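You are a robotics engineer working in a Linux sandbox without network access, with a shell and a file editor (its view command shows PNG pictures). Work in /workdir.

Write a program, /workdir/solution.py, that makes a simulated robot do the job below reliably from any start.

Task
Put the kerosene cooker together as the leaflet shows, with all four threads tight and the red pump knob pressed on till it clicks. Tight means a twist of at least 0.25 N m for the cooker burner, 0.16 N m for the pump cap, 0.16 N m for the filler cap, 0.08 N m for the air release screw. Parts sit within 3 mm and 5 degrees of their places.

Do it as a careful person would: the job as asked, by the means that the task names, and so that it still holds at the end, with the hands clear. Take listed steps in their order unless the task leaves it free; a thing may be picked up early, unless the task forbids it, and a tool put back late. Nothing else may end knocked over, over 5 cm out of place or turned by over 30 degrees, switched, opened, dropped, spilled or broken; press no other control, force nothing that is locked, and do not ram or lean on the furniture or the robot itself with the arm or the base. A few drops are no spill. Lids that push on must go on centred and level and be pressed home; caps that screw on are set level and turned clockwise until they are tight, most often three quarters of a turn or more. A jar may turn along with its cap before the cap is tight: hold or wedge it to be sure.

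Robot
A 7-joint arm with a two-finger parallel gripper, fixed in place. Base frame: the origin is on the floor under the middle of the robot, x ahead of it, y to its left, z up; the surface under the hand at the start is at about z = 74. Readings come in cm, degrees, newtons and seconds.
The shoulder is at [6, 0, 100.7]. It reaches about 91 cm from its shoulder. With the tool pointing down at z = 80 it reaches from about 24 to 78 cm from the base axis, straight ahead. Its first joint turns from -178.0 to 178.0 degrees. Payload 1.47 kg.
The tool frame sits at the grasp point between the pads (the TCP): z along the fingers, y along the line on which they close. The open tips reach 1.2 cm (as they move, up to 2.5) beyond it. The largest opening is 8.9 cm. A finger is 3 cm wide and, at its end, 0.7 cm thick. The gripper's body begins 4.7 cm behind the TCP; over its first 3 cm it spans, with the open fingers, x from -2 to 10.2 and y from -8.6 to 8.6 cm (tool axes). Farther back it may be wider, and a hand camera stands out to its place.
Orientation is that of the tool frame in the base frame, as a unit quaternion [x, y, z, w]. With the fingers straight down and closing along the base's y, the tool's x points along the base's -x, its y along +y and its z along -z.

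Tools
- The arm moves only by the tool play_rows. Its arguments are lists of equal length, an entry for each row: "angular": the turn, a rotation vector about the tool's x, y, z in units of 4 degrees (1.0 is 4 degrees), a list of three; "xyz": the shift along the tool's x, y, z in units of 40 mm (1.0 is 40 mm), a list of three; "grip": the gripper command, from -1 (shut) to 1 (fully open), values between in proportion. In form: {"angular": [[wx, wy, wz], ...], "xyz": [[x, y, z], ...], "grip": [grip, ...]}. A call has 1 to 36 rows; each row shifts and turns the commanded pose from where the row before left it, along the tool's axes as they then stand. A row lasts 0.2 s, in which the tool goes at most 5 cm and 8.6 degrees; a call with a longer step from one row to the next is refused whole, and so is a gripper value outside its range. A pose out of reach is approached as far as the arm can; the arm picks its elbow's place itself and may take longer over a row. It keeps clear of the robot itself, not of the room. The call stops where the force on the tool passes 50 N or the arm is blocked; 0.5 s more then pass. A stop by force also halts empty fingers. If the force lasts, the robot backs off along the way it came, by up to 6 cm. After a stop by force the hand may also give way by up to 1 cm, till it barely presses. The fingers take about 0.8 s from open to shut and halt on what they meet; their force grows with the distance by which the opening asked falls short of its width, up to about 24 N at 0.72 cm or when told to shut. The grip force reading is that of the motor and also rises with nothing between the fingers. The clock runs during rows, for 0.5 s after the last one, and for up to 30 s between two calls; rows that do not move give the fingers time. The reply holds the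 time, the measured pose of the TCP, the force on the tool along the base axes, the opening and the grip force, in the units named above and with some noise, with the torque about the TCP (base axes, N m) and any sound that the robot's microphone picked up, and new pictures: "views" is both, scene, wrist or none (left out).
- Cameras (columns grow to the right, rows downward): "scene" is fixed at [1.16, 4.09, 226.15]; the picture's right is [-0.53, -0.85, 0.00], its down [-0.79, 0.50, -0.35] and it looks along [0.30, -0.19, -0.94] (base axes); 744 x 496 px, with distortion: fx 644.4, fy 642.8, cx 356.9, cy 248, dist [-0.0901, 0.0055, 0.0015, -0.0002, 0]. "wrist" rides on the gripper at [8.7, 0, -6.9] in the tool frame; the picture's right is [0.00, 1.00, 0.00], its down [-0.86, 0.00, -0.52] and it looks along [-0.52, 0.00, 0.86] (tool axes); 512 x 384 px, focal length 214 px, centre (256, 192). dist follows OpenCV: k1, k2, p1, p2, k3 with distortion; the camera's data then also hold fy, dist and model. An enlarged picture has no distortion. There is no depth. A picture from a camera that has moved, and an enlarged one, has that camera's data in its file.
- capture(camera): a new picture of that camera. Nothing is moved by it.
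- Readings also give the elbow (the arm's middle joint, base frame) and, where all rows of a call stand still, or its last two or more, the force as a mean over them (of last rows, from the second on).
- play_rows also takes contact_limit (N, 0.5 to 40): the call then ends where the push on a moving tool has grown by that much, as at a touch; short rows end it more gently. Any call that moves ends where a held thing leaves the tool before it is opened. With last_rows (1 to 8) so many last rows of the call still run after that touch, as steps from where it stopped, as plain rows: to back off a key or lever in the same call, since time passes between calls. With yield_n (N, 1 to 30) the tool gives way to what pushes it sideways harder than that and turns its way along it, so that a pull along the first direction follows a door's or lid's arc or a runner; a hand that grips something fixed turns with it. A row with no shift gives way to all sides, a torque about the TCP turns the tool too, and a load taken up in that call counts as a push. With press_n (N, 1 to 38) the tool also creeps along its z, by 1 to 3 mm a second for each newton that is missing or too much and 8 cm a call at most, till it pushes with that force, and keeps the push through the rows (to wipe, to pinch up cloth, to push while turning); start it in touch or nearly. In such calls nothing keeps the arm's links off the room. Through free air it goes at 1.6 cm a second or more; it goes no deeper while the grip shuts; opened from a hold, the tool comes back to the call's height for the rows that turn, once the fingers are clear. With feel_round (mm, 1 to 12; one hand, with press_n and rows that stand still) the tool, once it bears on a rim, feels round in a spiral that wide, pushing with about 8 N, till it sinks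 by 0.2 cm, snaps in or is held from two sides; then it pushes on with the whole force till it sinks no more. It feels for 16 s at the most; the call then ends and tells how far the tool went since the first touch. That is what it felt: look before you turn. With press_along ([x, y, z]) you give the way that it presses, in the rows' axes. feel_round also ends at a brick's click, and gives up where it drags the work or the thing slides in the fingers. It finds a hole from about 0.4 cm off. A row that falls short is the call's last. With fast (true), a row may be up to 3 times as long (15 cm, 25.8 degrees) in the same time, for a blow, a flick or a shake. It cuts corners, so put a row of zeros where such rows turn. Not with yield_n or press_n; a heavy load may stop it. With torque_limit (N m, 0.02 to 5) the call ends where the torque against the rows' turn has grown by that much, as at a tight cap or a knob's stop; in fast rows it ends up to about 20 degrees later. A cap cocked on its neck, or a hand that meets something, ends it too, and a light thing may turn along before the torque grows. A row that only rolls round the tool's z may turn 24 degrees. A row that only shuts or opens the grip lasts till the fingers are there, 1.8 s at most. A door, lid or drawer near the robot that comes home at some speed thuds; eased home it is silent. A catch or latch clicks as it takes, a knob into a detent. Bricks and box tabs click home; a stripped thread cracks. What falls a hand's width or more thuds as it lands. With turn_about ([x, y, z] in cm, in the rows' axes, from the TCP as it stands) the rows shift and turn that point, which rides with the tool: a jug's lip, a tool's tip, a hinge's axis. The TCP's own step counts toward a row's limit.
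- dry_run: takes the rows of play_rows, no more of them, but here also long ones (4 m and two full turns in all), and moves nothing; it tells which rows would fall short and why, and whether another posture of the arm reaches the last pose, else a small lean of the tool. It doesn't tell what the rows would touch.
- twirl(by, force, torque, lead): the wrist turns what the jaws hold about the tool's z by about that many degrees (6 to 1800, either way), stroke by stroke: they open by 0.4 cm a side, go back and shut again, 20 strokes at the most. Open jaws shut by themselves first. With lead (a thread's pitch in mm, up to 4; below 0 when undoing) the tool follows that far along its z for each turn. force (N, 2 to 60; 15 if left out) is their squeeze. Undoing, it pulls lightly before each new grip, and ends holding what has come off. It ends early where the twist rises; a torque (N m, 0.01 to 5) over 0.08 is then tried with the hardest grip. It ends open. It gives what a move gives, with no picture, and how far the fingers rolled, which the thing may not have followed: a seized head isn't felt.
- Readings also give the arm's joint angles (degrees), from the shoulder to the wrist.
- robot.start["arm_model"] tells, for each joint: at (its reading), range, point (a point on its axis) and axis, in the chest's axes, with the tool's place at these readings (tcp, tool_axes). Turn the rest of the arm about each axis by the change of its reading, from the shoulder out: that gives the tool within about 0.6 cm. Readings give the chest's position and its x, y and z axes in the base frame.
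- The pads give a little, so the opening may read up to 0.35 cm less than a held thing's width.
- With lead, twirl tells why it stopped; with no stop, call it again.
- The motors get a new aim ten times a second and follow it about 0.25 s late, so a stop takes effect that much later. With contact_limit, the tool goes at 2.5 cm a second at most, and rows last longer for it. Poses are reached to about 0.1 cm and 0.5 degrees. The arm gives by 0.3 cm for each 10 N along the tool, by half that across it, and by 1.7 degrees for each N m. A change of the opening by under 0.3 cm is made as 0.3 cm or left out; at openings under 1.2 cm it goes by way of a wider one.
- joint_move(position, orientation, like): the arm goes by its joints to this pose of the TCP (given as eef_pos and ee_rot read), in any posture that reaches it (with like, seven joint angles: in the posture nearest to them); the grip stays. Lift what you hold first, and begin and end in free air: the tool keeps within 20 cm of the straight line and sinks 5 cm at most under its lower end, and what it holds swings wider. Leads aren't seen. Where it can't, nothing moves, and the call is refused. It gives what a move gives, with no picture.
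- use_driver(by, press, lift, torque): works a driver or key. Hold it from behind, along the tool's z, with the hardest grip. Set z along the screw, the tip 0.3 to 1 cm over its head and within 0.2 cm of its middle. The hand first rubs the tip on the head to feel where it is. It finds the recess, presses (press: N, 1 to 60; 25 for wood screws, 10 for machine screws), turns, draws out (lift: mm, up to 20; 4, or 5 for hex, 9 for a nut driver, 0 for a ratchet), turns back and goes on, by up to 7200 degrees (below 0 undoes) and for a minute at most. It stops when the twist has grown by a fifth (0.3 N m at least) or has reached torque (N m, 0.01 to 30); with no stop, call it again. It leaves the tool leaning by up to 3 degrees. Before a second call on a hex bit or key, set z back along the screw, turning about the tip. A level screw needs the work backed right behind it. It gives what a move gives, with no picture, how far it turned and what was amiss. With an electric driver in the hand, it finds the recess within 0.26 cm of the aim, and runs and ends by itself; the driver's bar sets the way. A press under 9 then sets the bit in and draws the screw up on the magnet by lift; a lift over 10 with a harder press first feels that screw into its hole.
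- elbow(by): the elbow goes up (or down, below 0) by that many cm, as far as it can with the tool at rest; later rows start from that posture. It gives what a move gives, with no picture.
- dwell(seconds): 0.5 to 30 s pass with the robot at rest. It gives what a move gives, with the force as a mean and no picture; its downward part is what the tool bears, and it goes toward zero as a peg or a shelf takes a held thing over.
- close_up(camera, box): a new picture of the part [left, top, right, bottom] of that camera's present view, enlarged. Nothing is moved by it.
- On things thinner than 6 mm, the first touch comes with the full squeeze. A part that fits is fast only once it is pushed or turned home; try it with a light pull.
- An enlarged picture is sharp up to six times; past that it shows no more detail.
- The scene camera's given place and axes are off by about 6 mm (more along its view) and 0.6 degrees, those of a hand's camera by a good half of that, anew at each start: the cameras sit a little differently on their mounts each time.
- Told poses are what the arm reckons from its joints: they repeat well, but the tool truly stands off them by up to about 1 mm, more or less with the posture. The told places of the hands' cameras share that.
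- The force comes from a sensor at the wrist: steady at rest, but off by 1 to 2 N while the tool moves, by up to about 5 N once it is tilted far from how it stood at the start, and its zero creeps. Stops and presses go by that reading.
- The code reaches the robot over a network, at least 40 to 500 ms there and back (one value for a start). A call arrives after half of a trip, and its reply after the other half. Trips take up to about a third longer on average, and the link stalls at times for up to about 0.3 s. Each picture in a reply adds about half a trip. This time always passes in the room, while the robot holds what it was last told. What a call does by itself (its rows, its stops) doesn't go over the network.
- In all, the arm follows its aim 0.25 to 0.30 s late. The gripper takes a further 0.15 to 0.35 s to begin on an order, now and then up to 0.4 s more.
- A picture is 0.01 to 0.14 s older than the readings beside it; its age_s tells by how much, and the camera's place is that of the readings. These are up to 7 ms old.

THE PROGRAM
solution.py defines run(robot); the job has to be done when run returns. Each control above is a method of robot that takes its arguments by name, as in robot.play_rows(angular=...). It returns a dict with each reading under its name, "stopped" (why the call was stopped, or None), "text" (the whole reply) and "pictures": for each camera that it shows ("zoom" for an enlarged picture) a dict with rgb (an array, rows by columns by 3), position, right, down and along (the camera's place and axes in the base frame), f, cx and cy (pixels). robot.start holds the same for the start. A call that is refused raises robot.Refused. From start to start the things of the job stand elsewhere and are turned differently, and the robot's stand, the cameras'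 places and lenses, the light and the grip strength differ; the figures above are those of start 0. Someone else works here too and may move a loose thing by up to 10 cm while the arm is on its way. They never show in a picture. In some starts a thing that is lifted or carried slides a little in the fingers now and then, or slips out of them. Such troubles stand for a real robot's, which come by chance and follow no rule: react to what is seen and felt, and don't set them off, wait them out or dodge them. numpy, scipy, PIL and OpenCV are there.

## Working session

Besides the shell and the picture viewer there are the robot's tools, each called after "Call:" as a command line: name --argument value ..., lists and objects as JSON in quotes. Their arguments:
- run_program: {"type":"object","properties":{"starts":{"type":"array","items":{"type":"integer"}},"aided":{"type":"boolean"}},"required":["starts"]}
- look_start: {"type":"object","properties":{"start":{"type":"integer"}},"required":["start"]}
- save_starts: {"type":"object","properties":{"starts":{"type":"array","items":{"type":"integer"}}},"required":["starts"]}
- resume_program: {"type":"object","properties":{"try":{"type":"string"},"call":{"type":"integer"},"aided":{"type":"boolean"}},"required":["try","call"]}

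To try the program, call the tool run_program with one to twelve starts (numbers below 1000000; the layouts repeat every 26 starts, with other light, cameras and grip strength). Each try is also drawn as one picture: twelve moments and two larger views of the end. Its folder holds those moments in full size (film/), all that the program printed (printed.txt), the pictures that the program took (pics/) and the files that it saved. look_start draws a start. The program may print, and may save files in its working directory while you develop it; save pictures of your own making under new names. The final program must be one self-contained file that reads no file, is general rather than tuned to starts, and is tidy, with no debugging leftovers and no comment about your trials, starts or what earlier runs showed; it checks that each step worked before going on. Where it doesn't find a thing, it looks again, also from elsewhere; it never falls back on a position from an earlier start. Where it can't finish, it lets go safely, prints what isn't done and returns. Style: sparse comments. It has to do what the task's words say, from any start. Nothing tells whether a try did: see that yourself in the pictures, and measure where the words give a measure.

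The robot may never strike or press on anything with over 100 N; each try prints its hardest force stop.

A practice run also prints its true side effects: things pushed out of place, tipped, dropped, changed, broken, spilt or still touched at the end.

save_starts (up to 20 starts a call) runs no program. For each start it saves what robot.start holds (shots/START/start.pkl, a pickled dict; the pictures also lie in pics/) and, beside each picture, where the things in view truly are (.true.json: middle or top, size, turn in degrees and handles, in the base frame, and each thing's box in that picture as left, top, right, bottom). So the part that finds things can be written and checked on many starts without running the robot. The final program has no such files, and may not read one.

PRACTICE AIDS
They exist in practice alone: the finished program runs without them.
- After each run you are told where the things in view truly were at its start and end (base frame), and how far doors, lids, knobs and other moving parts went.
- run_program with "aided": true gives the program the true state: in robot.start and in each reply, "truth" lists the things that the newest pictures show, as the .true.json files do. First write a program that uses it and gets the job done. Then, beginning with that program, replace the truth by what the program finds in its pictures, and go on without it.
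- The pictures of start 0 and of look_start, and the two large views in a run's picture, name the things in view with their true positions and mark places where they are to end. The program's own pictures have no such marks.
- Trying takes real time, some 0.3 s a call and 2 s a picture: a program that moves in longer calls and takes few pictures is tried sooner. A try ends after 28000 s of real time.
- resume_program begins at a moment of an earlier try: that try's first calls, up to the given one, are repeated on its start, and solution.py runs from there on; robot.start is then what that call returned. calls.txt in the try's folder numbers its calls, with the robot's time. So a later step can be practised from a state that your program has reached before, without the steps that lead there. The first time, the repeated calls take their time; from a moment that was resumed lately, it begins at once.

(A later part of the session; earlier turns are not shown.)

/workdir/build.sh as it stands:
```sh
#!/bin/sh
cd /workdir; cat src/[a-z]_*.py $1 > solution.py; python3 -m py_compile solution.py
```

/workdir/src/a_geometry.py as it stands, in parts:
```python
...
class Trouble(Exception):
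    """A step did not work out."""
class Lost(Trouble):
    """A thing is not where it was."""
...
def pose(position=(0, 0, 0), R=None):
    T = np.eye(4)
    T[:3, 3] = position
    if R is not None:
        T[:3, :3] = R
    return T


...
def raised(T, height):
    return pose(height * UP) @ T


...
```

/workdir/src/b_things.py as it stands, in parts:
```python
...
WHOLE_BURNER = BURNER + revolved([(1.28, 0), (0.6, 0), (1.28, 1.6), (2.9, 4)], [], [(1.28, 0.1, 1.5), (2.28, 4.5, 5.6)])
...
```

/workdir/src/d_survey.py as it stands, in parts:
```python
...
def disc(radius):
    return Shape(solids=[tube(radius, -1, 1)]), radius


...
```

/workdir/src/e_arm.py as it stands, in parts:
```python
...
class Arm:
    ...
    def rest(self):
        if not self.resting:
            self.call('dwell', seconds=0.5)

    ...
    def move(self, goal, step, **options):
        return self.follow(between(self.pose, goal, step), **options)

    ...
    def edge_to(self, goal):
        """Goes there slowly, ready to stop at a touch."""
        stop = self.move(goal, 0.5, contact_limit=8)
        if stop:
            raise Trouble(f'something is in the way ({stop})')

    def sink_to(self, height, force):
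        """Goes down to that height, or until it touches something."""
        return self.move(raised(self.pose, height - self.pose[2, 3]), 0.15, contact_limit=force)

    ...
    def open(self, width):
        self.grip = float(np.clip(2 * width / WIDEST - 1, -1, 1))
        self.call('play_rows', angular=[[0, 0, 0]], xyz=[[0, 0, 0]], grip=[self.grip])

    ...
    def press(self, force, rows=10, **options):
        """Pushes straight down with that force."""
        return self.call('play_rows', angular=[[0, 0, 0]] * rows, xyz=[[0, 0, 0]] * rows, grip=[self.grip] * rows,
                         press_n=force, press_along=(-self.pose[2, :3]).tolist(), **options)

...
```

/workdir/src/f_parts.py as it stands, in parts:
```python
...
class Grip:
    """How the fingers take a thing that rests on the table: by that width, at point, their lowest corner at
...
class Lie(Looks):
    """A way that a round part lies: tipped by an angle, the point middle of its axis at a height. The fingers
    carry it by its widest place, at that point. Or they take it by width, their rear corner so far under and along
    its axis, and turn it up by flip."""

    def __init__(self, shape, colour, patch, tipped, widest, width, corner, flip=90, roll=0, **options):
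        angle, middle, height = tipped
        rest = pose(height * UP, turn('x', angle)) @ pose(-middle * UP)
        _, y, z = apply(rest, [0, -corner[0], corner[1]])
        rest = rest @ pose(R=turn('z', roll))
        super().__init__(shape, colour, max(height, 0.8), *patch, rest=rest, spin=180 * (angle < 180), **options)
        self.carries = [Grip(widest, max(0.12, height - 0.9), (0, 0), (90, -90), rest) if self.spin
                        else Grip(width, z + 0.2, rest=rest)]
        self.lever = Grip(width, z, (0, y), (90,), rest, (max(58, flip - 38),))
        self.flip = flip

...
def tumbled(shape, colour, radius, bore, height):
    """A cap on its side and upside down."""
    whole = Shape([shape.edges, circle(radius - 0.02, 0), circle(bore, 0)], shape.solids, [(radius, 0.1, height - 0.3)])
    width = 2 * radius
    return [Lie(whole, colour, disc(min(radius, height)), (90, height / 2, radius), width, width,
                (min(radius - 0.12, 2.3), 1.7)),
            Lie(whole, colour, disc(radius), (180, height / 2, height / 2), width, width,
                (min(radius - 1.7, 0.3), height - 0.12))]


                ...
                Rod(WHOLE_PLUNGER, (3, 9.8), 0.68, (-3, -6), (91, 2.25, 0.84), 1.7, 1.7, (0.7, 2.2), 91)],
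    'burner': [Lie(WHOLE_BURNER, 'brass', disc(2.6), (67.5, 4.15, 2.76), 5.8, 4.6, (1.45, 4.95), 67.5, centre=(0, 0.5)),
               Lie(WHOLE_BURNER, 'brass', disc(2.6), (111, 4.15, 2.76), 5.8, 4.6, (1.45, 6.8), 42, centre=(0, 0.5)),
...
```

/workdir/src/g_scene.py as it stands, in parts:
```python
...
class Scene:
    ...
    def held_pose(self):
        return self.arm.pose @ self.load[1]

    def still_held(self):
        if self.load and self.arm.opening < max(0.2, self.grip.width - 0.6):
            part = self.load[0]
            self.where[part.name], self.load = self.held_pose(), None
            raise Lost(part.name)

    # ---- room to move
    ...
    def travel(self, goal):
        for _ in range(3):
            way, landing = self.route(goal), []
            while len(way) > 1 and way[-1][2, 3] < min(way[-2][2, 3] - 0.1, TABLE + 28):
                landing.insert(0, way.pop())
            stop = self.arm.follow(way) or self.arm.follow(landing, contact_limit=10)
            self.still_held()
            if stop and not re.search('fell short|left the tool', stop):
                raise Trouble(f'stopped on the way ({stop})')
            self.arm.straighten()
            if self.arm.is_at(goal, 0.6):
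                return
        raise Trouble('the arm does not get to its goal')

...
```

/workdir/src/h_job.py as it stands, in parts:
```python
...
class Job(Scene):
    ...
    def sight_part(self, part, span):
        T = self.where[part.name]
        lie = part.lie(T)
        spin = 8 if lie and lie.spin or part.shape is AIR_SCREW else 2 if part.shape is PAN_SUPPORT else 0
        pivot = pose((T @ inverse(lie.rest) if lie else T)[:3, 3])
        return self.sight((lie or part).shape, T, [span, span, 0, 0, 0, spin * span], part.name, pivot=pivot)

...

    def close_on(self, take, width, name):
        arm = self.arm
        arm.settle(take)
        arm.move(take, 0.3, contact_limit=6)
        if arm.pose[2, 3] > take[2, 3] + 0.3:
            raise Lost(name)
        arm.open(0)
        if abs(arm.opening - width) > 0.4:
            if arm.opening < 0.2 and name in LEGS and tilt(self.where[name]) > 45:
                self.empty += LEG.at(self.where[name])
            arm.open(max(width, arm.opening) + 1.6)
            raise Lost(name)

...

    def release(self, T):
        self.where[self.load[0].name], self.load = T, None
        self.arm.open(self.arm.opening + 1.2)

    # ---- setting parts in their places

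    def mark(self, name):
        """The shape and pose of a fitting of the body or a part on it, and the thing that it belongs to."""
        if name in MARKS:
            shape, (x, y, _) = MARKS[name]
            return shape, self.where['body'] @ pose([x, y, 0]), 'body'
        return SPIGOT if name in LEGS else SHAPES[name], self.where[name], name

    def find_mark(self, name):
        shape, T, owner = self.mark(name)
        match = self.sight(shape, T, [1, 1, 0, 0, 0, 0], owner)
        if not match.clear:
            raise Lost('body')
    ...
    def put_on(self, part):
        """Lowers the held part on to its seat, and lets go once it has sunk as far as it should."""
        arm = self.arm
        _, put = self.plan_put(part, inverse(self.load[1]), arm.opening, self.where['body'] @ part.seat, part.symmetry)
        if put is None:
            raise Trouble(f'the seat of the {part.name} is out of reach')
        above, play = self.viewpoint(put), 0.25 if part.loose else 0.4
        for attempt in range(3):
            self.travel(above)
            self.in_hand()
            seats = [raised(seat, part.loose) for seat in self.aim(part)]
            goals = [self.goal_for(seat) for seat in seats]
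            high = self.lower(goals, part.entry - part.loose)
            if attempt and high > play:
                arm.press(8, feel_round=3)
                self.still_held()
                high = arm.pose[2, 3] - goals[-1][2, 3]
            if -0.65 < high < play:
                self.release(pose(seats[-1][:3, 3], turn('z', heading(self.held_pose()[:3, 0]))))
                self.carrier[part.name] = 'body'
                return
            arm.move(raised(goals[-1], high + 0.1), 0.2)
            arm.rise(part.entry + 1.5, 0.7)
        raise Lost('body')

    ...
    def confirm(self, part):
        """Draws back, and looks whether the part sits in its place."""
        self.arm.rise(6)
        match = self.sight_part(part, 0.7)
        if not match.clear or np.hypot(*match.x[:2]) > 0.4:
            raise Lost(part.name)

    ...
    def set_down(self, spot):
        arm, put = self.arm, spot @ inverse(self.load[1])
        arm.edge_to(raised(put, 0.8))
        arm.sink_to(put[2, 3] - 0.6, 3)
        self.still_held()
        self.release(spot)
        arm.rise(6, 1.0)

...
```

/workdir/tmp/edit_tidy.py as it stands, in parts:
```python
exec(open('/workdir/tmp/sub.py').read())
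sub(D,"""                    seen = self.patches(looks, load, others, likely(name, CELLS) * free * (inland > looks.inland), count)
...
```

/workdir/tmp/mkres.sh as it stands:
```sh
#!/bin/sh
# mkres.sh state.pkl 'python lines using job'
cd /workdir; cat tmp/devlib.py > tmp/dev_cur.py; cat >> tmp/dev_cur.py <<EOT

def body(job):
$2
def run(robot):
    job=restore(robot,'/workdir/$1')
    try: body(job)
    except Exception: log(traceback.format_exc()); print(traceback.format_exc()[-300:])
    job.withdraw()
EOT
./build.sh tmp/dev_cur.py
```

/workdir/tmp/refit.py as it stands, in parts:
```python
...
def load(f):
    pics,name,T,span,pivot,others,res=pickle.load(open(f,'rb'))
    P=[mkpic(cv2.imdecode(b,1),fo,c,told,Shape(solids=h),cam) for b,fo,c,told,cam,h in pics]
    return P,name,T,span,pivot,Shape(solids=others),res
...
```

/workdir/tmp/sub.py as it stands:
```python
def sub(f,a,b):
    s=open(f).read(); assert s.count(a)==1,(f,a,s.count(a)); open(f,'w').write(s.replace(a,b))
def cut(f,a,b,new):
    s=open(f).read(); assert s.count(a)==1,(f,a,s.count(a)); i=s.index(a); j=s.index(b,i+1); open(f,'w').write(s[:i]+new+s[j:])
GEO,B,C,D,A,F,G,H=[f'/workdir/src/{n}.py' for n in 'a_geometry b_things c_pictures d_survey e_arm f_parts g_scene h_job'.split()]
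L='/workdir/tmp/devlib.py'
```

```bash
cd /workdir && tmp/mkres.sh runs/047_start146/s0177.pkl "    arm=job.arm; part=PART['burner']; T=job.where['burner']
    def ang(): return round(float(arm.state['joint angles'][6]),1), round(float(heading(arm.pose[:3,0])),1)
    def series(step,n):
        for i in range(n):
            arm.roll(step,abs(step)/2); ms=[]
            for k in range(4): ms.append(arm.call('dwell',seconds=0.5)['moment'][2])
            log('EXP',step,ang(),ms,round(np.mean(ms),2))
    level=pose(T[:3,3])@part.grip.tool(hand_angles(arm.pose)[0],0)
    arm.edge_to(level); arm.settle(T); arm.open(0)
    series(-1.5,24); series(1.5,36); series(-1.5,12)
    arm.open(6)"
```

```text
(no output)
```

Call:
resume_program --try "047_start146" --call 177

```text
start 146: the program ran to its end; ended at 672 s after 367 calls; force stops 0; side effects: none; picture: runs/048_start146/film.png
truly, at the start (base frame, cm): kerosene cooker body middle [48.1, 33.2, 80.1], turned 50.0 degrees; spirit cup middle [41.1, 54.6, 74.7], turned -176.0 degrees; inner burner cap middle [6.6, 50.9, 75.2], turned 123.0 degrees; outer burner cap middle [22.6, 44.5, 75.6], turned 70.0 degrees; wind ring middle [16.8, 68.7, 75.3], turned 22.0 degrees; cooker leg middle [21.8, 61.5, 81.6], turned -50.0 degrees; cooker leg middle [25.2, 57.4, 81.6], turned -50.0 degrees; cooker leg middle [28.6, 53.3, 81.6], turned -50.0 degrees; cooker leg middle [32.0, 49.2, 81.6], turned -50.0 degrees; pan support middle [74.9, 17.1, 75.0], turned -47.0 degrees; pump plunger middle [55.6, 16.3, 79.5], turned -52.0 degrees; cooker burner middle [24.2, 33.9, 76.9], turned 54.0 degrees; pump cap middle [87.0, 5.6, 74.7], turned 142.0 degrees; pump knob middle [59.3, 5.7, 75.0],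 turned -112.0 degrees; filler cap middle [67.5, -6.6, 74.8], turned -145.0 degrees; air release screw middle [55.5, -0.4, 74.7], turned 148.0 degrees
truly, at the end (base frame, cm): kerosene cooker body middle [48.1, 33.2, 80.1], turned 50.0 degrees; spirit cup middle [43.8, 28.0, 79.9], turned 162.0 degrees; inner burner cap middle [6.6, 50.9, 75.2], turned 123.0 degrees; outer burner cap middle [22.6, 44.5, 75.6], turned 70.0 degrees; wind ring middle [16.8, 68.7, 75.3], turned 22.0 degrees; cooker leg middle [21.8, 61.5, 81.6], turned -50.0 degrees; cooker leg middle [25.2, 57.4, 81.6], turned -50.0 degrees; cooker leg middle [28.6, 53.3, 81.6], turned -50.0 degrees; cooker leg middle [32.0, 49.2, 81.6], turned -50.0 degrees; pan support middle [74.9, 17.1, 75.0], turned -47.0 degrees; pump plunger middle [55.6, 16.3, 79.5], turned -52.0 degrees; cooker burner middle [43.8, 28.0, 82.4], turned 9.0 degrees; pump cap middle [87.0, 5.6, 74.7], turned 142.0 degrees; pump knob middle [59.3, 5.7, 75.0], turned -112.0 degrees; filler cap middle [67.5, -6.6, 74.8], turned -145.0 degrees; air release screw middle [55.5, -0.4, 74.7], turned 148.0 degrees
```

```bash
cd /workdir && grep EXP runs/048_start146/log.txt | cut -c5-90
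```

```text
-1.5 (-98.7, 139.0) [-0.07, -0.05, 0.01, 0.05] -0.02
-1.5 (-100.2, 140.5) [-0.22, -0.02, 0.08, 0.03] -0.03
-1.5 (-101.7, 141.9) [-0.16, -0.01, 0.02, -0.02] -0.04
-1.5 (-103.2, 143.4) [0.0, 0.13, -0.11, 0.18] 0.05
-1.5 (-104.7, 144.8) [-0.07, -0.14, -0.14, -0.04] -0.1
-1.5 (-106.2, 146.3) [-0.28, -0.17, -0.2, 0.08] -0.14
-1.5 (-108.0, 148.0) [-0.03, 0.13, 0.21, 0.18] 0.12
-1.5 (-109.1, 149.4) [-0.07, -0.01, 0.16, -0.12] -0.01
-1.5 (-110.7, 150.9) [0.11, -0.1, 0.03, 0.15] 0.05
-1.5 (-112.3, 152.5) [0.11, -0.1, 0.12, -0.12] 0.0
-1.5 (-113.8, 153.9) [0.13, 0.11, 0.12, 0.03] 0.1
-1.5 (-115.2, 155.3) [0.0, 0.13, 0.01, 0.04] 0.05
-1.5 (-116.8, 157.0) [0.04, 0.02, -0.08, 0.05] 0.01
-1.5 (-117.8, 158.1) [0.01, 0.1, 0.0, 0.07] 0.04
-1.5 (-119.5, 159.9) [-0.04, -0.07, -0.06, -0.03] -0.05
-1.5 (-121.1, 161.4) [-0.06, -0.03, 0.07, 0.06] 0.01
-1.5 (-122.3, 162.6) [0.01, -0.02, -0.01, 0.02] 0.0
-1.5 (-124.0, 164.3) [0.04, 0.05, -0.04, 0.02] 0.02
-1.5 (-125.7, 166.0) [0.04, 0.0, -0.03, -0.03] -0.0
-1.5 (-126.9, 167.3) [-0.03, 0.02, -0.01, 0.04] 0.01
-1.5 (-128.7, 169.0) [-0.02, 0.04, -0.02, -0.04] -0.01
-1.5 (-129.9, 170.4) [-0.03, 0.02, 0.0, -0.02] -0.01
-1.5 (-131.6, 172.0) [-0.03, 0.05, -0.04, -0.04] -0.02
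-1.5 (-132.8, 173.1) [0.0, 0.03, 0.05, -0.03] 0.01
1.5 (-131.8, 172.1) [0.0, 0.05, -0.02, 0.0] 0.01
1.5 (-130.1, 170.4) [0.0, 0.04, 0.02, 0.04] 0.02
1.5 (-128.8, 169.1) [-0.01, 0.02, 0.05, -0.04] 0.01
1.5 (-127.2, 167.4) [0.0, 0.03, 0.05, 0.01] 0.02
1.5 (-125.6, 165.6) [0.05, -0.02, 0.01, 0.0] 0.01
1.5 (-124.2, 164.3) [0.04, 0.01, 0.05, -0.02] 0.02
1.5 (-122.6, 162.9) [0.05, 0.04, -0.04, 0.07] 0.03
1.5 (-121.3, 161.6) [0.05, 0.06, -0.06, 0.07] 0.03
1.5 (-119.8, 160.0) [-0.02, -0.07, 0.07, -0.04] -0.02
1.5 (-118.0, 158.3) [-0.08, -0.05, 0.07, 0.07] 0.0
1.5 (-116.6, 156.8) [0.09, 0.02, -0.09, 0.04] 0.02
1.5 (-115.2, 155.3) [0.0, 0.0, 0.12, -0.01] 0.03
1.5 (-113.7, 153.8) [0.07, 0.13, 0.0, -0.02] 0.05
1.5 (-112.3, 152.3) [0.03, -0.03, 0.14, -0.09] 0.01
1.5 (-110.9, 151.0) [0.15, -0.06, 0.03, 0.14] 0.06
1.5 (-109.6, 149.7) [-0.07, -0.1, 0.17, 0.01] 0.0
1.5 (-107.9, 148.1) [0.24, -0.04, -0.12, -0.12] -0.01
1.5 (-106.5, 146.5) [-0.07, 0.08, 0.15, 0.21] 0.09
1.5 (-105.1, 145.1) [0.17, 0.2, -0.06, -0.08] 0.06
1.5 (-103.6, 143.7) [0.3, -0.05, -0.07, -0.13] 0.01
1.5 (-101.9, 142.0) [0.4, 0.06, 0.28, -0.05] 0.17
1.5 (-100.7, 140.8) [0.31, 0.25, 0.07, 0.15] 0.2
1.5 (-99.3, 139.4) [0.39, 0.24, 0.22, 0.21] 0.26
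1.5 (-97.4, 137.5) [0.46, 0.26, 0.29, 0.2] 0.3
1.5 (-96.3, 136.4) [0.47, 0.3, 0.2, 0.25] 0.3
1.5 (-94.6, 134.7) [0.46, 0.32, 0.22, 0.23] 0.31
1.5 (-93.2, 133.3) [0.48, 0.3, 0.22, 0.22] 0.3
1.5 (-91.8, 131.8) [0.46, 0.32, 0.25, 0.24] 0.32
1.5 (-90.1, 130.1) [0.33, 0.25, 0.2, 0.19] 0.24
1.5 (-88.8, 128.8) [0.3, 0.24, 0.21, 0.19] 0.24
1.5 (-87.2, 127.1) [0.38, 0.23, 0.15, 0.13] 0.22
1.5 (-85.9, 125.8) [0.36, 0.16, 0.21, 0.09] 0.2
1.5 (-83.7, 123.9) [0.26, 0.14, 0.13, 0.12] 0.16
1.5 (-82.3, 122.4) [0.3, 0.11, 0.08, 0.1] 0.15
1.5 (-80.9, 120.9) [0.22, 0.12, 0.09, 0.03] 0.12
1.5 (-79.4, 119.3) [0.28, 0.1, 0.17, -0.01] 0.14
-1.5 (-80.9, 120.9) [-0.23, -0.2, -0.11, -0.07] -0.15
-1.5 (-82.1, 122.1) [-0.16, -0.19, -0.14, -0.07] -0.14
-1.5 (-83.6, 123.5) [-0.13, -0.19, -0.09, -0.03] -0.11
-1.5 (-85.1, 125.1) [-0.19, -0.08, -0.03, -0.02] -0.08
-1.5 (-86.6, 126.8) [-0.18, -0.06, 0.01, 0.02] -0.05
-1.5 (-88.4, 128.6) [-0.11, -0.08, 0.03, 0.06] -0.02
-1.5 (-89.7, 129.9) [-0.12, -0.03, 0.0, 0.03] -0.03
-1.5 (-91.2, 131.4) [-0.16, 0.07, 0.06, 0.08] 0.01
-1.5 (-92.6, 133.0) [-0.04, -0.01, 0.11, 0.13] 0.05
-1.5 (-93.9, 134.4) [-0.06, 0.08, 0.09, 0.16] 0.07
-1.5 (-95.7, 136.3) [-0.06, 0.08, 0.14, 0.16] 0.08
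-1.5 (-96.9, 137.4) [-0.14, 0.0, 0.09, -0.03] -0.02
```

```bash
cd /workdir; cat > tmp/edit_a.py <<'EOF'
exec(open('/workdir/tmp/sub.py').read())
sub(F,'''    carry it by its widest place, at that point. Or they take it by width, their rear corner so far under and along
    its axis, and turn it up by flip."""

    def __init__(self, shape, colour, patch, tipped, widest, width, corner, flip=90, roll=0, **options):''','''    carry it by its widest place, at that point, or by its ends. Or they take it by width, their rear corner so far
    under and along its axis, and turn it up by flip."""

    def __init__(self, shape, colour, patch, tipped, widest, width, corner, flip=90, roll=0, ends=None, **options):''')
sub(F,'''        self.lever = Grip(width, z, (0, y), (90,)''','''        self.carries += [Grip(*ends, (0, 180), rest)] if ends else []
        self.lever = Grip(width, z, (0, y), (90,)''')
sub(F,'''                (min(radius - 0.12, 2.3), 1.7)),''','''                (min(radius - 0.12, 2.3), 1.7), ends=(height, radius - 0.9, (0, 0))),''')
sub(F,'''    'burner': [Lie(WHOLE_BURNER, 'brass', disc(2.6), (67.5, 4.15, 2.76), 5.8, 4.6, (1.45, 4.95), 67.5, centre=(0, 0.5)),''',
'''    'burner': [Lie(WHOLE_BURNER, 'brass', disc(2.6), (67.5, 4.15, 2.76), 5.8, 4.6, (1.45, 4.95), 67.5, centre=(0, 0.5),
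                   ends=(6.6, 1.0, (0, 0.97))),''')
sub(H,'''        if arm.pose[2, 3] > take[2, 3] + 0.3:
            raise Lost(name)''','''        if arm.pose[2, 3] > take[2, 3] + (1.3 if len(self.failed) > 1 else 0.3):
            raise Lost(name)''')
sub(H,'''    def close_on(self, take, width, name):
''','''    def close_on(self, take, width, name):
        """Goes down and grips. A retry makes do with less depth: the hand may not fit further."""
''')
sub(H,'''        match = self.sight_part(part, 0.7)
        if not match.clear or np.hypot(*match.x[:2]) > 0.4:''','''        play = 1.2 if part.thread else 0.4  # tightening can shift the whole cooker
        match = self.sight_part(part, play + 0.3)
        if not match.clear or np.hypot(*match.x[:2]) > play:''')
EOF
python3 tmp/edit_a.py; cat tmp/fake.py | head -40; tmp/mkres.sh runs/047_start144/s0117.pkl "    part=PART['burner']; job.recover(Lost('burner')); job.do(part)"
```

```text
exec(open('/workdir/tmp/off.py').read())
class Fake:
    Refused=KeyError
def fake(path):
    a,j,n=pickle.load(open(path,'rb')); arm=Arm.__new__(Arm); arm.__dict__.update(a); arm.robot=Fake()
    arm.state=pickle.load(open('/workdir/shots/0/start.pkl','rb'))
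    job=Job(arm); job.__dict__.update(j); job.load=job.load and (PART[job.load[0]],job.load[1]); return job
def survey_of(f):
    pics,tint,names,w,c,after=pickle.load(open(f,'rb')); S=Survey()
    for b,fo,ce,told,cam,h in pics: S.add(mkpic(cv2.imdecode(b,1),fo,ce,told,Shape(solids=h),cam))
    return S,names,w,c,after
```

Call:
resume_program --try "047_start144" --call 117

```text
start 144: the program ran to its end; ended at 2331 s after 1242 calls; force stops 0; side effects: ps burner on the floor; picture: runs/049_start144/film.png
truly, at the start (base frame, cm): kerosene cooker body middle [39.5, 40.9, 80.1], turned -133.0 degrees; spirit cup middle [13.8, 39.2, 74.7], turned -106.0 degrees; inner burner cap middle [34.5, 58.2, 75.2], turned 148.0 degrees; outer burner cap middle [3.0, 57.1, 75.6], turned 27.0 degrees; wind ring middle [6.3, 68.0, 75.3], turned -124.0 degrees; cooker leg middle [16.2, 61.3, 81.6], turned -51.0 degrees; cooker leg middle [19.6, 57.2, 81.6], turned -51.0 degrees; cooker leg middle [23.0, 53.0, 81.6], turned -51.0 degrees; cooker leg middle [26.3, 48.9, 81.6], turned -51.0 degrees; pan support middle [60.7, 18.9, 75.0], turned -24.0 degrees; pump plunger middle [47.0, 8.4, 79.5], turned -38.0 degrees; cooker burner middle [22.2, 28.5, 76.9], turned -31.0 degrees; pump cap middle [50.6, 1.6, 74.7], turned 89.0 degrees; pump knob middle [32.8, 18.1, 75.0], turned 132.0 degrees; filler cap middle [35.1, 13.2, 74.8], turned 145.0 degrees; air release screw middle [65.1, -13.7, 74.7], turned 84.0 degrees
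truly, at the end (base frame, cm): kerosene cooker body middle [39.5, 40.9, 80.1], turned -133.0 degrees; spirit cup middle [44.1, 45.8, 79.9], turned -149.0 degrees; inner burner cap middle [34.5, 58.2, 75.2], turned 148.0 degrees; outer burner cap middle [3.0, 57.1, 75.6], turned 27.0 degrees; wind ring middle [6.3, 68.0, 75.3], turned -124.0 degrees; cooker leg middle [16.2, 61.3, 81.6], turned -51.0 degrees; cooker leg middle [19.6, 57.2, 81.6], turned -51.0 degrees; cooker leg middle [23.0, 53.0, 81.6], turned -51.0 degrees; cooker leg middle [26.3, 48.9, 81.6], turned -51.0 degrees; pan support middle [60.7, 18.9, 75.0], turned -24.0 degrees; pump plunger middle [47.0, 8.4, 79.5], turned -38.0 degrees; cooker burner middle [-55.9, 35.4, 2.3], turned 167.0 degrees; pump cap middle [50.6, 1.6, 74.7], turned 89.0 degrees; pump knob middle [32.8, 18.1, 75.0], turned 132.0 degrees; filler cap middle [35.1, 13.2, 74.8], turned 145.0 degrees; air release screw middle [65.1, -13.7, 74.7], turned 84.0 degrees
burner: the burner is not where it was
burner: the burner is not where it was
burner: the burner is not where it was
burner: the burner is not where it was
burner: the burner is not where it was
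burner: the burner is not where it was
burner: the burner is not where it was
burner: the burner is not where it was
1773, in recover
    self.find_again(trouble.name)
    ~~~~~~~~~~~~~~~^^^^^^^^^^^^^^
  File "solution.py", line 1763, in find_again
    self.find_loose(name)
    ~~~~~~~~~~~~~~~^^^^^^
  File "solution.py", line 1747, in find_loose
    raise Lost(name)
<run_path>.Lost: the burner is not where it was
```

```bash
cd /workdir && head -75 runs/049_start144/log.txt | cut -c1-230
```

```text
!! TROUBLE the burner is not where it was
## saved trouble 117
    . 118 200.8s rows 8  [22.25, 28.46, 91.27] F [-0.4, -0.2, -0.6] M [0.02, -0.05, 0.0] o 6.2 0.0  
    . 119 203.8s rows 11  [27.05, 25.57, 109.97] F [-0.3, -0.2, -0.3] M [0.02, -0.04, 0.01] o 6.2 0.0 ['q', 41, -28, 7, 121, 3, 87, -4] 
    . 120 205.0s dwell   [27.02, 25.6, 109.97] F [-0.38, -0.17, -0.54] M [0.01, -0.04, 0.01] o 6.2 0.0  
    . 127 208.7s rows 6  [16.99, 31.12, 110.0] F [-0.3, -0.3, -0.9] M [0.04, -0.04, 0.02] o 6.2 0.1  
    . 128 209.8s dwell   [17.04, 31.11, 109.99] F [-0.13, -0.22, -0.62] M [0.02, -0.04, 0.02] o 6.2 0.0  
-- note 134 missing [] {'burner': [26.6, 25.3, 42, 68]} 15cpu
    . 135 229.5s rows 12  [32.69, 19.61, 103.02] F [-0.1, -0.2, -0.6] M [0.03, -0.02, 0.0] o 6.2 0.0 ['q', 34, -29, 2, 134, 1, 76, -1] 
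    . 136 232.6s rows 2 {'contact_limit': 10} [32.6, 19.52, 96.96] F [-0.1, -0.1, -0.5] M [0.0, -0.01, 0.0] o 6.2 0.0  
    . 137 233.8s dwell   [32.6, 19.52, 96.98] F [0.02, -0.3, -0.54] M [0.06, 0.0, 0.0] o 6.2 0.1  
    . 139 236.0s rows 6  [24.35, 27.41, 96.97] F [-0.1, -0.4, -0.8] M [0.06, -0.01, 0.01] o 6.2 0.0  
    . 140 237.2s dwell   [24.36, 27.4, 96.97] F [0.02, -0.37, -0.8] M [0.04, 0.01, 0.0] o 6.2 0.1  
  fit 1 burner score 0.07 n 374 x [-1.29, 1.98] at [28.83, 25.68, 74.0]
  fit 2 burner@ score 0.58 n 593 x [-0.0, -0.0, 85.93] at [26.59, 25.34, 75.17] tilt 68
  fit 3 burner@ score 0.11 n 440 x [0.14, 0.22, 72.14] at [27.36, 25.8, 78.25] tilt 111
  fit 4 burner@ score 0.13 n 376 x [-1.08, 0.97] at [28.28, 24.8, 79.8] tilt 180
== burner
-- free_spot burner [8.7, 51.8] 1.9cpu
-- plan burner ((0, 0.97), [46.0, 32.0, 77.0, -4.0, 15.0]) 0.7cpu
    . 142 259.3s rows 1  [24.36, 27.4, 96.97] F [0.06, -0.43, -0.78] M [0.06, 0.0, 0.01] o 8.2 0.0  
    . 143 260.9s rows 4  [28.6, 23.33, 96.96] F [-0.1, -0.1, -0.7] M [0.02, -0.01, 0.01] o 8.2 0.0  
    . 144 266.7s rows 5 {'contact_limit': 10} [28.61, 23.28, 84.28] F [0.5, -0.4, -0.1] M [0.06, 0.07, 0.04] o 8.2 0.0  
    . 145 267.9s dwell   [28.61, 23.28, 84.28] F [0.5, -0.13, -0.27] M [0.02, 0.04, 0.02] o 8.2 0.1  
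  fit 5 burner@ score 0.59 n 301 x [-0.03, 0.05, 0.17] at [26.55, 25.39, 75.17] tilt 68
    . 147 271.3s rows 3 {'contact_limit': 8} [28.54, 23.32, 82.89] F [0.4, -0.1, -0.5] M [0.02, 0.04, 0.02] o 8.2 0.0  
    . 148 272.4s dwell   [28.56, 23.33, 82.93] F [0.24, 0.06, -0.36] M [0.0, 0.01, 0.01] o 8.2 0.1  
  fit 6 burner@ score 0.58 n 301 x [0.0, -0.01, 0.06] at [26.55, 25.38, 75.17] tilt 68
    . 150 278.3s rows 19 {'contact_limit': 6} [28.55, 23.32, 77.17] F [0.2, 0.1, -0.3] M [-0.02, 0.02, 0.01] o 8.2 0.0  
    . 151 280.4s rows 1  [28.57, 23.36, 77.31] F [-0.1, -0.34, 1.94] M [-0.12, 0.01, -0.01] o 6.64 25.6  
    . 152 282.1s rows 5  [28.51, 23.33, 82.23] F [0.4, -0.1, -1.4] M [0.02, 0.04, 0.01] o 5.84 24.9  
!! TROUBLE the burner is not where it was
## saved trouble 152
    . 153 284.4s rows 8  [28.55, 23.31, 90.23] F [0.2, 0.0, -1.7] M [0.02, 0.02, 0.01] o 5.84 24.3  
    . 154 287.2s rows 10  [30.91, 21.78, 110.05] F [-0.1, -0.2, -1.4] M [0.03, -0.02, 0.01] o 5.84 24.4 ['q', 38, -28, 3, 122, 1, 87, -1] 
    . 155 288.3s dwell   [30.89, 21.79, 110.02] F [-0.18, -0.3, -1.66] M [0.06, 0.02, 0.0] o 5.84 24.1  
    . 162 292.2s rows 7  [21.93, 28.88, 110.03] F [-0.1, -0.5, -1.9] M [0.07, -0.01, 0.0] o 5.84 24.0  
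    . 163 293.4s dwell   [21.96, 28.88, 110.03] F [-0.07, -0.35, -1.78] M [0.05, 0.0, 0.01] o 5.84 24.3  
-- note 169 missing ['burner'] {} 0cpu
    . 170 298.4s rows 10  [31.09, 45.57, 118.08] F [0.2, -0.1, -1.4] M [0.02, 0.03, 0.02] o 5.8 23.8 ['q', 44, -10, 15, 101, 4, 63, -3] 
    . 171 299.6s dwell   [31.06, 45.55, 118.04] F [0.57, 0.05, -1.37] M [-0.01, 0.09, 0.04] o 5.8 23.4  
    . 178 304.4s rows 12  [4.97, 51.99, 117.93] F [0.5, -0.4, -1.3] M [0.06, 0.07, 0.03] o 5.8 23.3 ['q', 57, -12, 30, 102, 8, 63, -5] 
    . 179 305.9s joint_move   [4.99, 52.0, 117.94] F [0.4, -0.2, -1.4] M [0.04, 0.06, 0.03] o 5.8 23.8 ['q', 88, -10, 2, 102, 0, 63, 0] 
    . 180 307.0s dwell   [4.99, 51.99, 117.97] F [0.4, -0.22, -1.29] M [0.06, 0.07, 0.04] o 5.8 23.5  
    . 187 313.8s rows 21  [50.51, 26.81, 118.02] F [0.4, 0.1, -1.2] M [-0.05, 0.04, 0.0] o 5.8 24.1 ['q', 59, -11, -24, 102, -6, 64, 4] 
    . 188 315.4s joint_move   [50.54, 26.78, 118.03] F [0.6, 0.4, -1.4] M [-0.04, 0.08, 0.0] o 5.8 23.6 ['q', 31, -10, 0, 102, 0, 63, 0] 
    . 189 316.5s dwell   [50.54, 26.78, 118.04] F [0.53, 0.35, -1.19] M [-0.05, 0.05, -0.01] o 5.8 23.9  
    . 196 321.2s rows 11  [57.93, 0.96, 117.94] F [0.1, 0.4, -1.3] M [-0.06, 0.0, -0.02] o 5.8 23.4 ['q', 16, -10, -13, 102, -4, 63, 2] 
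    . 197 322.4s dwell   [57.92, 1.0, 117.94] F [0.03, 0.48, -1.4] M [-0.05, -0.01, -0.02] o 5.8 23.6  
-- note 203 missing [] {'burner': [38.3, 17.0, 134, 111]} 118cpu
    . 204 357.5s rows 14  [43.01, 12.7, 103.06] F [0.1, -0.2, -2.0] M [0.03, 0.01, 0.02] o 5.8 23.4 ['q', 22, -17, -3, 124, -1, 73, 1] 
    . 205 360.7s rows 2 {'contact_limit': 10} [42.99, 12.62, 97.03] F [0.0, -0.2, -1.6] M [0.04, 0.0, 0.01] o 5.8 23.2  
    . 206 361.8s dwell   [42.99, 12.63, 97.06] F [-0.06, -0.3, -1.65] M [0.04, -0.01, 0.01] o 5.8 23.4  
    . 208 364.2s rows 7  [36.55, 24.59, 96.99] F [0.0, -0.4, -1.7] M [0.06, 0.0, 0.01] o 5.8 23.4  
    . 209 365.4s dwell   [36.57, 24.56, 97.0] F [-0.11, -0.36, -1.81] M [0.07, -0.03, 0.01] o 5.8 23.2  
  fit 7 burner score 0.05 n 383 x [-2.05, -0.86] at [38.52, 20.25, 74.0]
  fit 8 burner@ score 0.08 n 495 x [0.48, -1.34, 1.11] at [41.64, 19.14, 75.17] tilt 68
  fit 9 burner@ score 0.05 n 479 x [0.3, -1.72, -155.16] at [37.3, 15.59, 78.25] tilt 111
  fit 10 burner@ score 0.04 n 380 x [1.74, -1.71] at [39.6, 16.52, 79.8] tilt 180
    . 211 383.0s rows 8  [30.82, 21.7, 109.95] F [0.0, -0.3, -1.5] M [0.04, 0.03, 0.01] o 5.8 23.4  
    . 212 384.2s dwell   [30.82, 21.68, 110.0] F [-0.1, -0.43, -1.73] M [0.07, -0.01, 0.01] o 5.8 23.6  
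    . 219 387.8s rows 6  [21.92, 28.82, 109.96] F [-0.1, -0.4, -1.6] M [0.06, -0.01, 0.01] o 5.8 23.5  
    . 220 388.9s dwell   [21.97, 28.85, 110.0] F [0.01, -0.53, -1.69] M [0.06, 0.01, 0.01] o 5.8 23.4  
-- note 226 missing ['burner'] {} 0cpu
    . 227 393.7s rows 10  [31.1, 45.53, 118.13] F [0.6, -0.2, -0.8] M [0.0, 0.1, 0.04] o 5.76 22.7 ['q', 41, -10, 18, 102, 4, 63, -3] 
    . 228 394.9s dwell   [31.11, 45.5, 118.08] F [0.6, -0.03, -1.18] M [-0.01, 0.09, 0.04] o 5.76 23.5  
    . 235 399.5s rows 11  [5.07, 52.0, 117.98] F [0.5, -0.2, -1.1] M [0.02, 0.08, 0.03] o 5.76 22.8 ['q', 54, -12, 33, 101, 9, 64, -6] 
    . 236 401.0s joint_move   [5.1, 51.99, 118.0] F [0.2, -0.5, -1.1] M [0.06, 0.05, 0.02] o 5.76 23.3 ['q', 88, -10, 2, 101, 0, 63, 0] 
    . 237 402.2s dwell   [5.11, 51.98, 118.02] F [0.51, -0.43, -1.21] M [0.06, 0.08, 0.03] o 5.76 23.2  
    . 244 409.1s rows 22  [50.54, 26.8, 117.98] F [0.3, 0.1, -0.8] M [-0.03, 0.07, 0.01] o 5.76 23.3 ['q', 58, -11, -24, 101, -7, 64, 5] 
    . 245 410.6s joint_move   [50.56, 26.82, 118.01] F [0.4, 0.1, -1.2] M [-0.01, 0.06, 0.01] o 5.76 23.3 ['q', 31, -10, 0, 101, 0, 64, 0] 
    . 246 411.7s dwell   [50.55, 26.82, 118.0] F [0.41, 0.24, -1.01] M [-0.04, 0.08, 0.0] o 5.76 22.2  
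    . 253 416.4s rows 11  [57.94, 0.91, 118.04] F [0.0, 0.0, -1.0] M [-0.01, 0.01, 0.0] o 5.76 22.6 ['q', 16, -10, -13, 101, -4, 64, 2] 
    . 254 417.5s dwell   [57.94, 0.95, 118.03] F [0.01, 0.23, -1.05] M [-0.03, 0.0, -0.01] o 5.76 23.0  
-- note 260 missing [] {'burner': [39.4, 17.7, 124, 111]} 114cpu
```

```bash
cd /workdir; cat > tmp/edit_b.py <<'EOF'
exec(open('/workdir/tmp/sub.py').read())
sub(G,'''    def still_held(self):
        if self.load and self.arm.opening < max(0.2, self.grip.width - 0.6):
            part = self.load[0]
            self.where[part.name], self.load = self.held_pose(), None
            raise Lost(part.name)
''','''    def release(self, T):
        self.where[self.load[0].name], self.load = T, None
        self.arm.open(self.arm.opening + 1.2)

    def still_held(self, landed=False):
        """Checks the grip. A part that has only turned in the fingers is not let go in the air."""
        if not self.load or self.arm.opening > max(0.2, self.grip.width - 0.6):
            return
        part, grip = self.load[0], self.grip
        self.arm.rest()
        if landed or self.arm.opening < 0.2:
            self.release(self.held_pose())
            raise Lost(part.name)
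        self.grip = Grip(self.arm.opening, 0)
        if grip is part.grip:
            raise Trouble(f'the {part.name} has turned in the fingers')
''')
sub(H,'''    def release(self, T):
        self.where[self.load[0].name], self.load = T, None
        self.arm.open(self.arm.opening + 1.2)

''','')
sub(H,'''                break
        self.still_held()
        return arm.pose''','''                break
        self.still_held(landed=True)
        return arm.pose''')
sub(H,'''                arm.press(8, feel_round=3)
                self.still_held()''','''                arm.press(8, feel_round=3)
                self.still_held(landed=True)''')
sub(H,'''        arm.edge_to(raised(put, 0.8))
        arm.sink_to(put[2, 3] - 0.6, 3)
        self.still_held()
        self.release(spot)''','''        if not arm.move(raised(put, 0.8), 0.5, contact_limit=8):
            arm.sink_to(put[2, 3] - 0.6, 3)
        self.release(spot)''')
EOF
python3 tmp/edit_b.py; tmp/mkres.sh runs/047_start144/s0117.pkl "    part=PART['burner']; job.recover(Lost('burner')); job.do(part)"
```

```text
(no output)
```

Call:
resume_program --try "047_start144" --call 117

```text
start 144: the program ran to its end; ended at 477 s after 138 calls; force stops 0; side effects: none; picture: runs/050_start144/film.png
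truly, at the start (base frame, cm): kerosene cooker body middle [39.5, 40.9, 80.1], turned -133.0 degrees; spirit cup middle [13.8, 39.2, 74.7], turned -106.0 degrees; inner burner cap middle [34.5, 58.2, 75.2], turned 148.0 degrees; outer burner cap middle [3.0, 57.1, 75.6], turned 27.0 degrees; wind ring middle [6.3, 68.0, 75.3], turned -124.0 degrees; cooker leg middle [16.2, 61.3, 81.6], turned -51.0 degrees; cooker leg middle [19.6, 57.2, 81.6], turned -51.0 degrees; cooker leg middle [23.0, 53.0, 81.6], turned -51.0 degrees; cooker leg middle [26.3, 48.9, 81.6], turned -51.0 degrees; pan support middle [60.7, 18.9, 75.0], turned -24.0 degrees; pump plunger middle [47.0, 8.4, 79.5], turned -38.0 degrees; cooker burner middle [22.2, 28.5, 76.9], turned -31.0 degrees; pump cap middle [50.6, 1.6, 74.7], turned 89.0 degrees; pump knob middle [32.8, 18.1, 75.0], turned 132.0 degrees; filler cap middle [35.1, 13.2, 74.8], turned 145.0 degrees; air release screw middle [65.1, -13.7, 74.7], turned 84.0 degrees
truly, at the end (base frame, cm): kerosene cooker body middle [39.5, 40.9, 80.1], turned -133.0 degrees; spirit cup middle [44.1, 45.8, 79.9], turned -149.0 degrees; inner burner cap middle [34.5, 58.2, 75.2], turned 148.0 degrees; outer burner cap middle [3.0, 57.1, 75.6], turned 27.0 degrees; wind ring middle [6.3, 68.0, 75.3], turned -124.0 degrees; cooker leg middle [16.2, 61.3, 81.6], turned -51.0 degrees; pan support middle [60.7, 18.9, 75.0], turned -24.0 degrees; pump plunger middle [47.0, 8.4, 79.5], turned -38.0 degrees; cooker burner middle [44.1, 45.8, 82.4], turned -138.0 degrees; pump cap middle [50.6, 1.6, 74.7], turned 89.0 degrees; pump knob middle [32.8, 18.1, 75.0], turned 132.0 degrees; filler cap middle [35.1, 13.2, 74.8], turned 145.0 degrees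; air release screw middle [65.1, -13.7, 74.7], turned 84.0 degrees; leaflet middle [63.7, 58.7, 87.3], turned -42.0 degrees; wooden leg holder middle [21.3, 55.1, 75.8], turned -51.0 degrees
```

```bash
cd /workdir && cat tmp/stress.py; grep -h RESULT runs/045_start*/log.txt | cut -c1-200
```

```text
TN={'spirit cup':'spirit cup','burner':'cooker burner','inner cap':'inner burner cap','outer cap':'outer burner cap','wind ring':'wind ring','pan support':'pan support','filler cap':'filler cap','plunger':'pump plunger','pump cap':'pump cap','knob':'pump knob','air screw':'air release screw',**{l:'cooker leg' for l in LEGS}}
NEEDS={'inner cap':['burner'],'outer cap':['burner'],'wind ring':['burner'],'pan support':LEGS,'pump cap':['plunger'],'knob':['plunger']}
TODROP=set(); RNG=[None]; OUT={}
def truth_of(job,name,near):
    for cam in ('wrist','scene'):
        r=job.arm.robot.capture(camera=cam)
        if cam=='wrist': cv2.imwrite(f'drop_{name.replace(" ","")}.png',r['pictures']['wrist']['rgb'][:,:,::-1])
        ts=[t for t in r['truth'] if t['name']==TN[name]]
        if name in LEGS: ts=[t for t in ts if all(np.hypot(*(np.array(t['centre'][:2])-job.where[l][:2,3]))>0.8 or t['tilt']>20 for l in LEGS if l!=name)]
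        if ts: return min(ts,key=lambda t:np.hypot(*(np.array(t['centre'][:2])-near)))
_put_on=Job.put_on
def put_on(job,part):
    if part.name not in TODROP: return _put_on(job,part)
    TODROP.discard(part.name); arm=job.arm; rng=RNG[0]
    _,put=job.plan_put(part,inverse(job.load[1]),arm.opening,job.where['body']@part.seat,part.symmetry)
    way=job.route(job.viewpoint(put))
    k=int(rng.integers(1,max(2,min(len(way)-1,16)))); P=way[:k+3]
    path=[arm.pose]+P; steps=[inverse(A)@B for A,B in zip(path,path[1:])]
    g=float(np.clip(2*(part.grip.width+1.0)/WIDEST-1,-1,1))
    arm.call('play_rows',xyz=[(s[:3,3]/4).tolist() for s in steps],angular=[(Rotation.from_matrix(s[:3,:3]).as_rotvec(degrees=True)/4).tolist() for s in steps],grip=[-1]*(k-1)+[g]*(len(P)-k+1))
    at=job.held_pose(); arm.grip=g; job.where[part.name]=at; job.load=None
    arm.rise(np.clip(TABLE+34-arm.pose[2,3],1,14)); arm.call('dwell',seconds=2); arm.open(0)
    t=truth_of(job,part.name,at[:2,3])
    if t:
        c=np.array(t['centre'])
        OUT[part.name]=f"tilt {t['tilt']} cz {c[2]-74:.1f} gap {job.scenery(part.name).distance(c):.1f} went {np.hypot(*(c[:2]-at[:2,3])):.0f}"
        log('DROP',part.name,OUT[part.name],'at',c,'inbody',np.round(apply(inverse(job.where['body']),c)[:2]))
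    else: OUT[part.name]='unseen'; log('DROP',part.name,'unseen')
    raise Lost(part.name)
Job.put_on=put_on
def stress(job,parts):
    failed=[]
    for part in parts:
        if set(NEEDS.get(part.name,[]))&set(failed): failed.append(part.name); continue
        t0=T0[0]=job.arm.state['clock']
        try: job.do(part); res='ok'
        except Exception as e:
            res='FAILED '+str(e)[:50]; failed.append(part.name)
            try: job.withdraw()
            except Exception: log(traceback.format_exc())
            if job.load: job.arm.open(8); job.load=None
            if job.where[part.name][2,3]>TABLE+6: job.where[part.name]=standing(-40,-100)
        log('RESULT',part.name,OUT.get(part.name,'-'),'=>',res,round(job.arm.state['clock']-t0),'s')
import sys
def run(robot):
    sys.stdout=LOG
    try: main(robot)
    except BaseException: log(traceback.format_exc())
def main(robot):
    job=Job(Arm(robot)); job.prepare(); RNG[0]=np.random.default_rng(int(abs(job.where['body'][0,3])*1000))
    TODROP.update([*LEGS[:3],'air screw','plunger'])
    Job.tighten=lambda s,p:None
    stress(job,[PART[n] for n in (*LEGS,'pan support','air screw','plunger')]); job.withdraw()
_rec2=Job.recover; T0=[0]
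class GiveUp(Exception): pass
def rec2(s,t):
    if t and s.arm.state['clock']-T0[0]>450: raise GiveUp(str(t))
    _rec2(s,t)
Job.recover=rec2
_sw=Scene.sweep
def sw(s,*a):
    if a and s.arm.state['clock']-T0[0]>350: raise GiveUp('search')
    return _sw(s,*a)
Scene.sweep=sw
RESULT leg 1 tilt 102 cz 3.0 gap 2.0 went 4 => ok 339 s
RESULT leg 2 tilt 90 cz 0.6 gap 2.7 went 17 => FAILED the leg 2 is out of reach 84 s
RESULT leg 3 tilt 68 cz 3.1 gap 0.8 went 1 => FAILED search 396 s
RESULT leg 4 - => ok 55 s
RESULT air screw tilt 112 cz 0.7 gap 3.5 went 11 => ok 273 s
RESULT plunger tilt 0 cz 8.9 gap 5.2 went 6 => FAILED the plunger is not where it was 481 s
RESULT leg 1 tilt 25 cz 9.4 gap 2.0 went 10 => FAILED search 392 s
RESULT leg 2 - => FAILED search 391 s
RESULT leg 3 tilt 79 cz 2.6 gap 2.4 went 2 => FAILED stopped on the way (stopped in row 2: the force on 469 s
RESULT leg 4 - => ok 92 s
RESULT air screw tilt 0 cz 1.3 gap 8.1 went 8 => ok 208 s
RESULT plunger tilt 91 cz 0.8 gap 3.3 went 13 => ok 283 s
RESULT leg 1 tilt 62 cz 3.7 gap 1.2 went 6 => FAILED search 426 s
RESULT leg 2 tilt 90 cz 0.6 gap 3.1 went 2 => ok 254 s
RESULT leg 3 tilt 90 cz 0.6 gap 4.8 went 9 => ok 211 s
RESULT leg 4 - => ok 50 s
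RESULT air screw tilt 0 cz 1.3 gap 6.4 went 6 => ok 243 s
RESULT plunger tilt 91 cz 0.8 gap 1.8 went 6 => FAILED the plunger is not where it was 298 s
RESULT leg 1 tilt 90 cz 0.6 gap 1.9 went 2 => ok 400 s
RESULT leg 2 tilt 0 cz 7.0 gap 3.8 went 6 => FAILED the leg 2 is out of reach 287 s
RESULT leg 3 tilt 74 cz 2.5 gap 3.2 went 6 => ok 266 s
RESULT leg 4 - => ok 44 s
RESULT air screw tilt 0 cz 1.3 gap 3.4 went 6 => ok 259 s
RESULT plunger tilt 91 cz 0.8 gap 3.1 went 8 => ok 327 s
RESULT leg 1 tilt 90 cz 3.4 gap 0.8 went 1 => ok 367 s
RESULT leg 2 tilt 108 cz 2.4 gap 2.8 went 6 => ok 252 s
RESULT leg 3 tilt 90 cz 0.6 gap 2.2 went 8 => FAILED something is in the way (stopped in row 7: the for 435 s
RESULT leg 4 - => ok 45 s
RESULT air screw tilt 69 cz 1.3 gap 10.0 went 9 => FAILED search 420 s
RESULT plunger tilt 0 cz 4.9 gap 3.3 went 5 => ok 108 s
RESULT leg 1 tilt 90 cz 0.6 gap 5.6 went 7 => FAILED the leg 1 is not where it was 488 s
RESULT leg 2 tilt 0 cz 8.2 gap 3.9 went 4 => FAILED search 383 s
RESULT leg 3 tilt 54 cz 9.1 gap 0.7 went 5 => ok 229 s
RESULT leg 4 - => ok 46 s
RESULT air screw tilt 0 cz 1.3 gap 2.3 went 6 => ok 185 s
RESULT plunger tilt 91 cz 0.8 gap 1.7 went 14 => FAILED something is in the way (stopped in row 9: the for 174 s
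RESULT leg 1 tilt 90 cz 0.6 gap 3.0 went 2 => ok 324 s
RESULT leg 2 tilt 101 cz 2.9 gap 1.8 went 5 => ok 292 s
RESULT leg 3 tilt 90 cz 1.8 gap 0.8 went 2 => ok 256 s
RESULT leg 4 - => ok 54 s
RESULT pan support - => ok 61 s
RESULT air screw tilt 0 cz 1.3 gap 6.8 went 7 => ok 233 s
RESULT plunger tilt 91 cz 0.8 gap 3.5 went 2 => ok 247 s
RESULT leg 1 tilt 90 cz 0.6 gap 1.7 went 7 => ok 311 s
RESULT leg 2 tilt 94 cz 3.7 gap 2.3 went 2 => ok 306 s
RESULT leg 3 tilt 71 cz 2.8 gap 1.9 went 6 => ok 256 s
RESULT leg 4 - => ok 48 s
RESULT pan support - => ok 65 s
RESULT air screw tilt 57 cz 6.5 gap 0.9 went 7 => FAILED the air screw is not where it was 621 s
RESULT plunger tilt 91 cz 0.8 gap 6.3 went 12 => ok 389 s
```

```bash
cd /workdir && cat tmp/devlib.py tmp/stress.py > tmp/dev_cur.py && ./build.sh tmp/dev_cur.py
```

```text
(no output)
```

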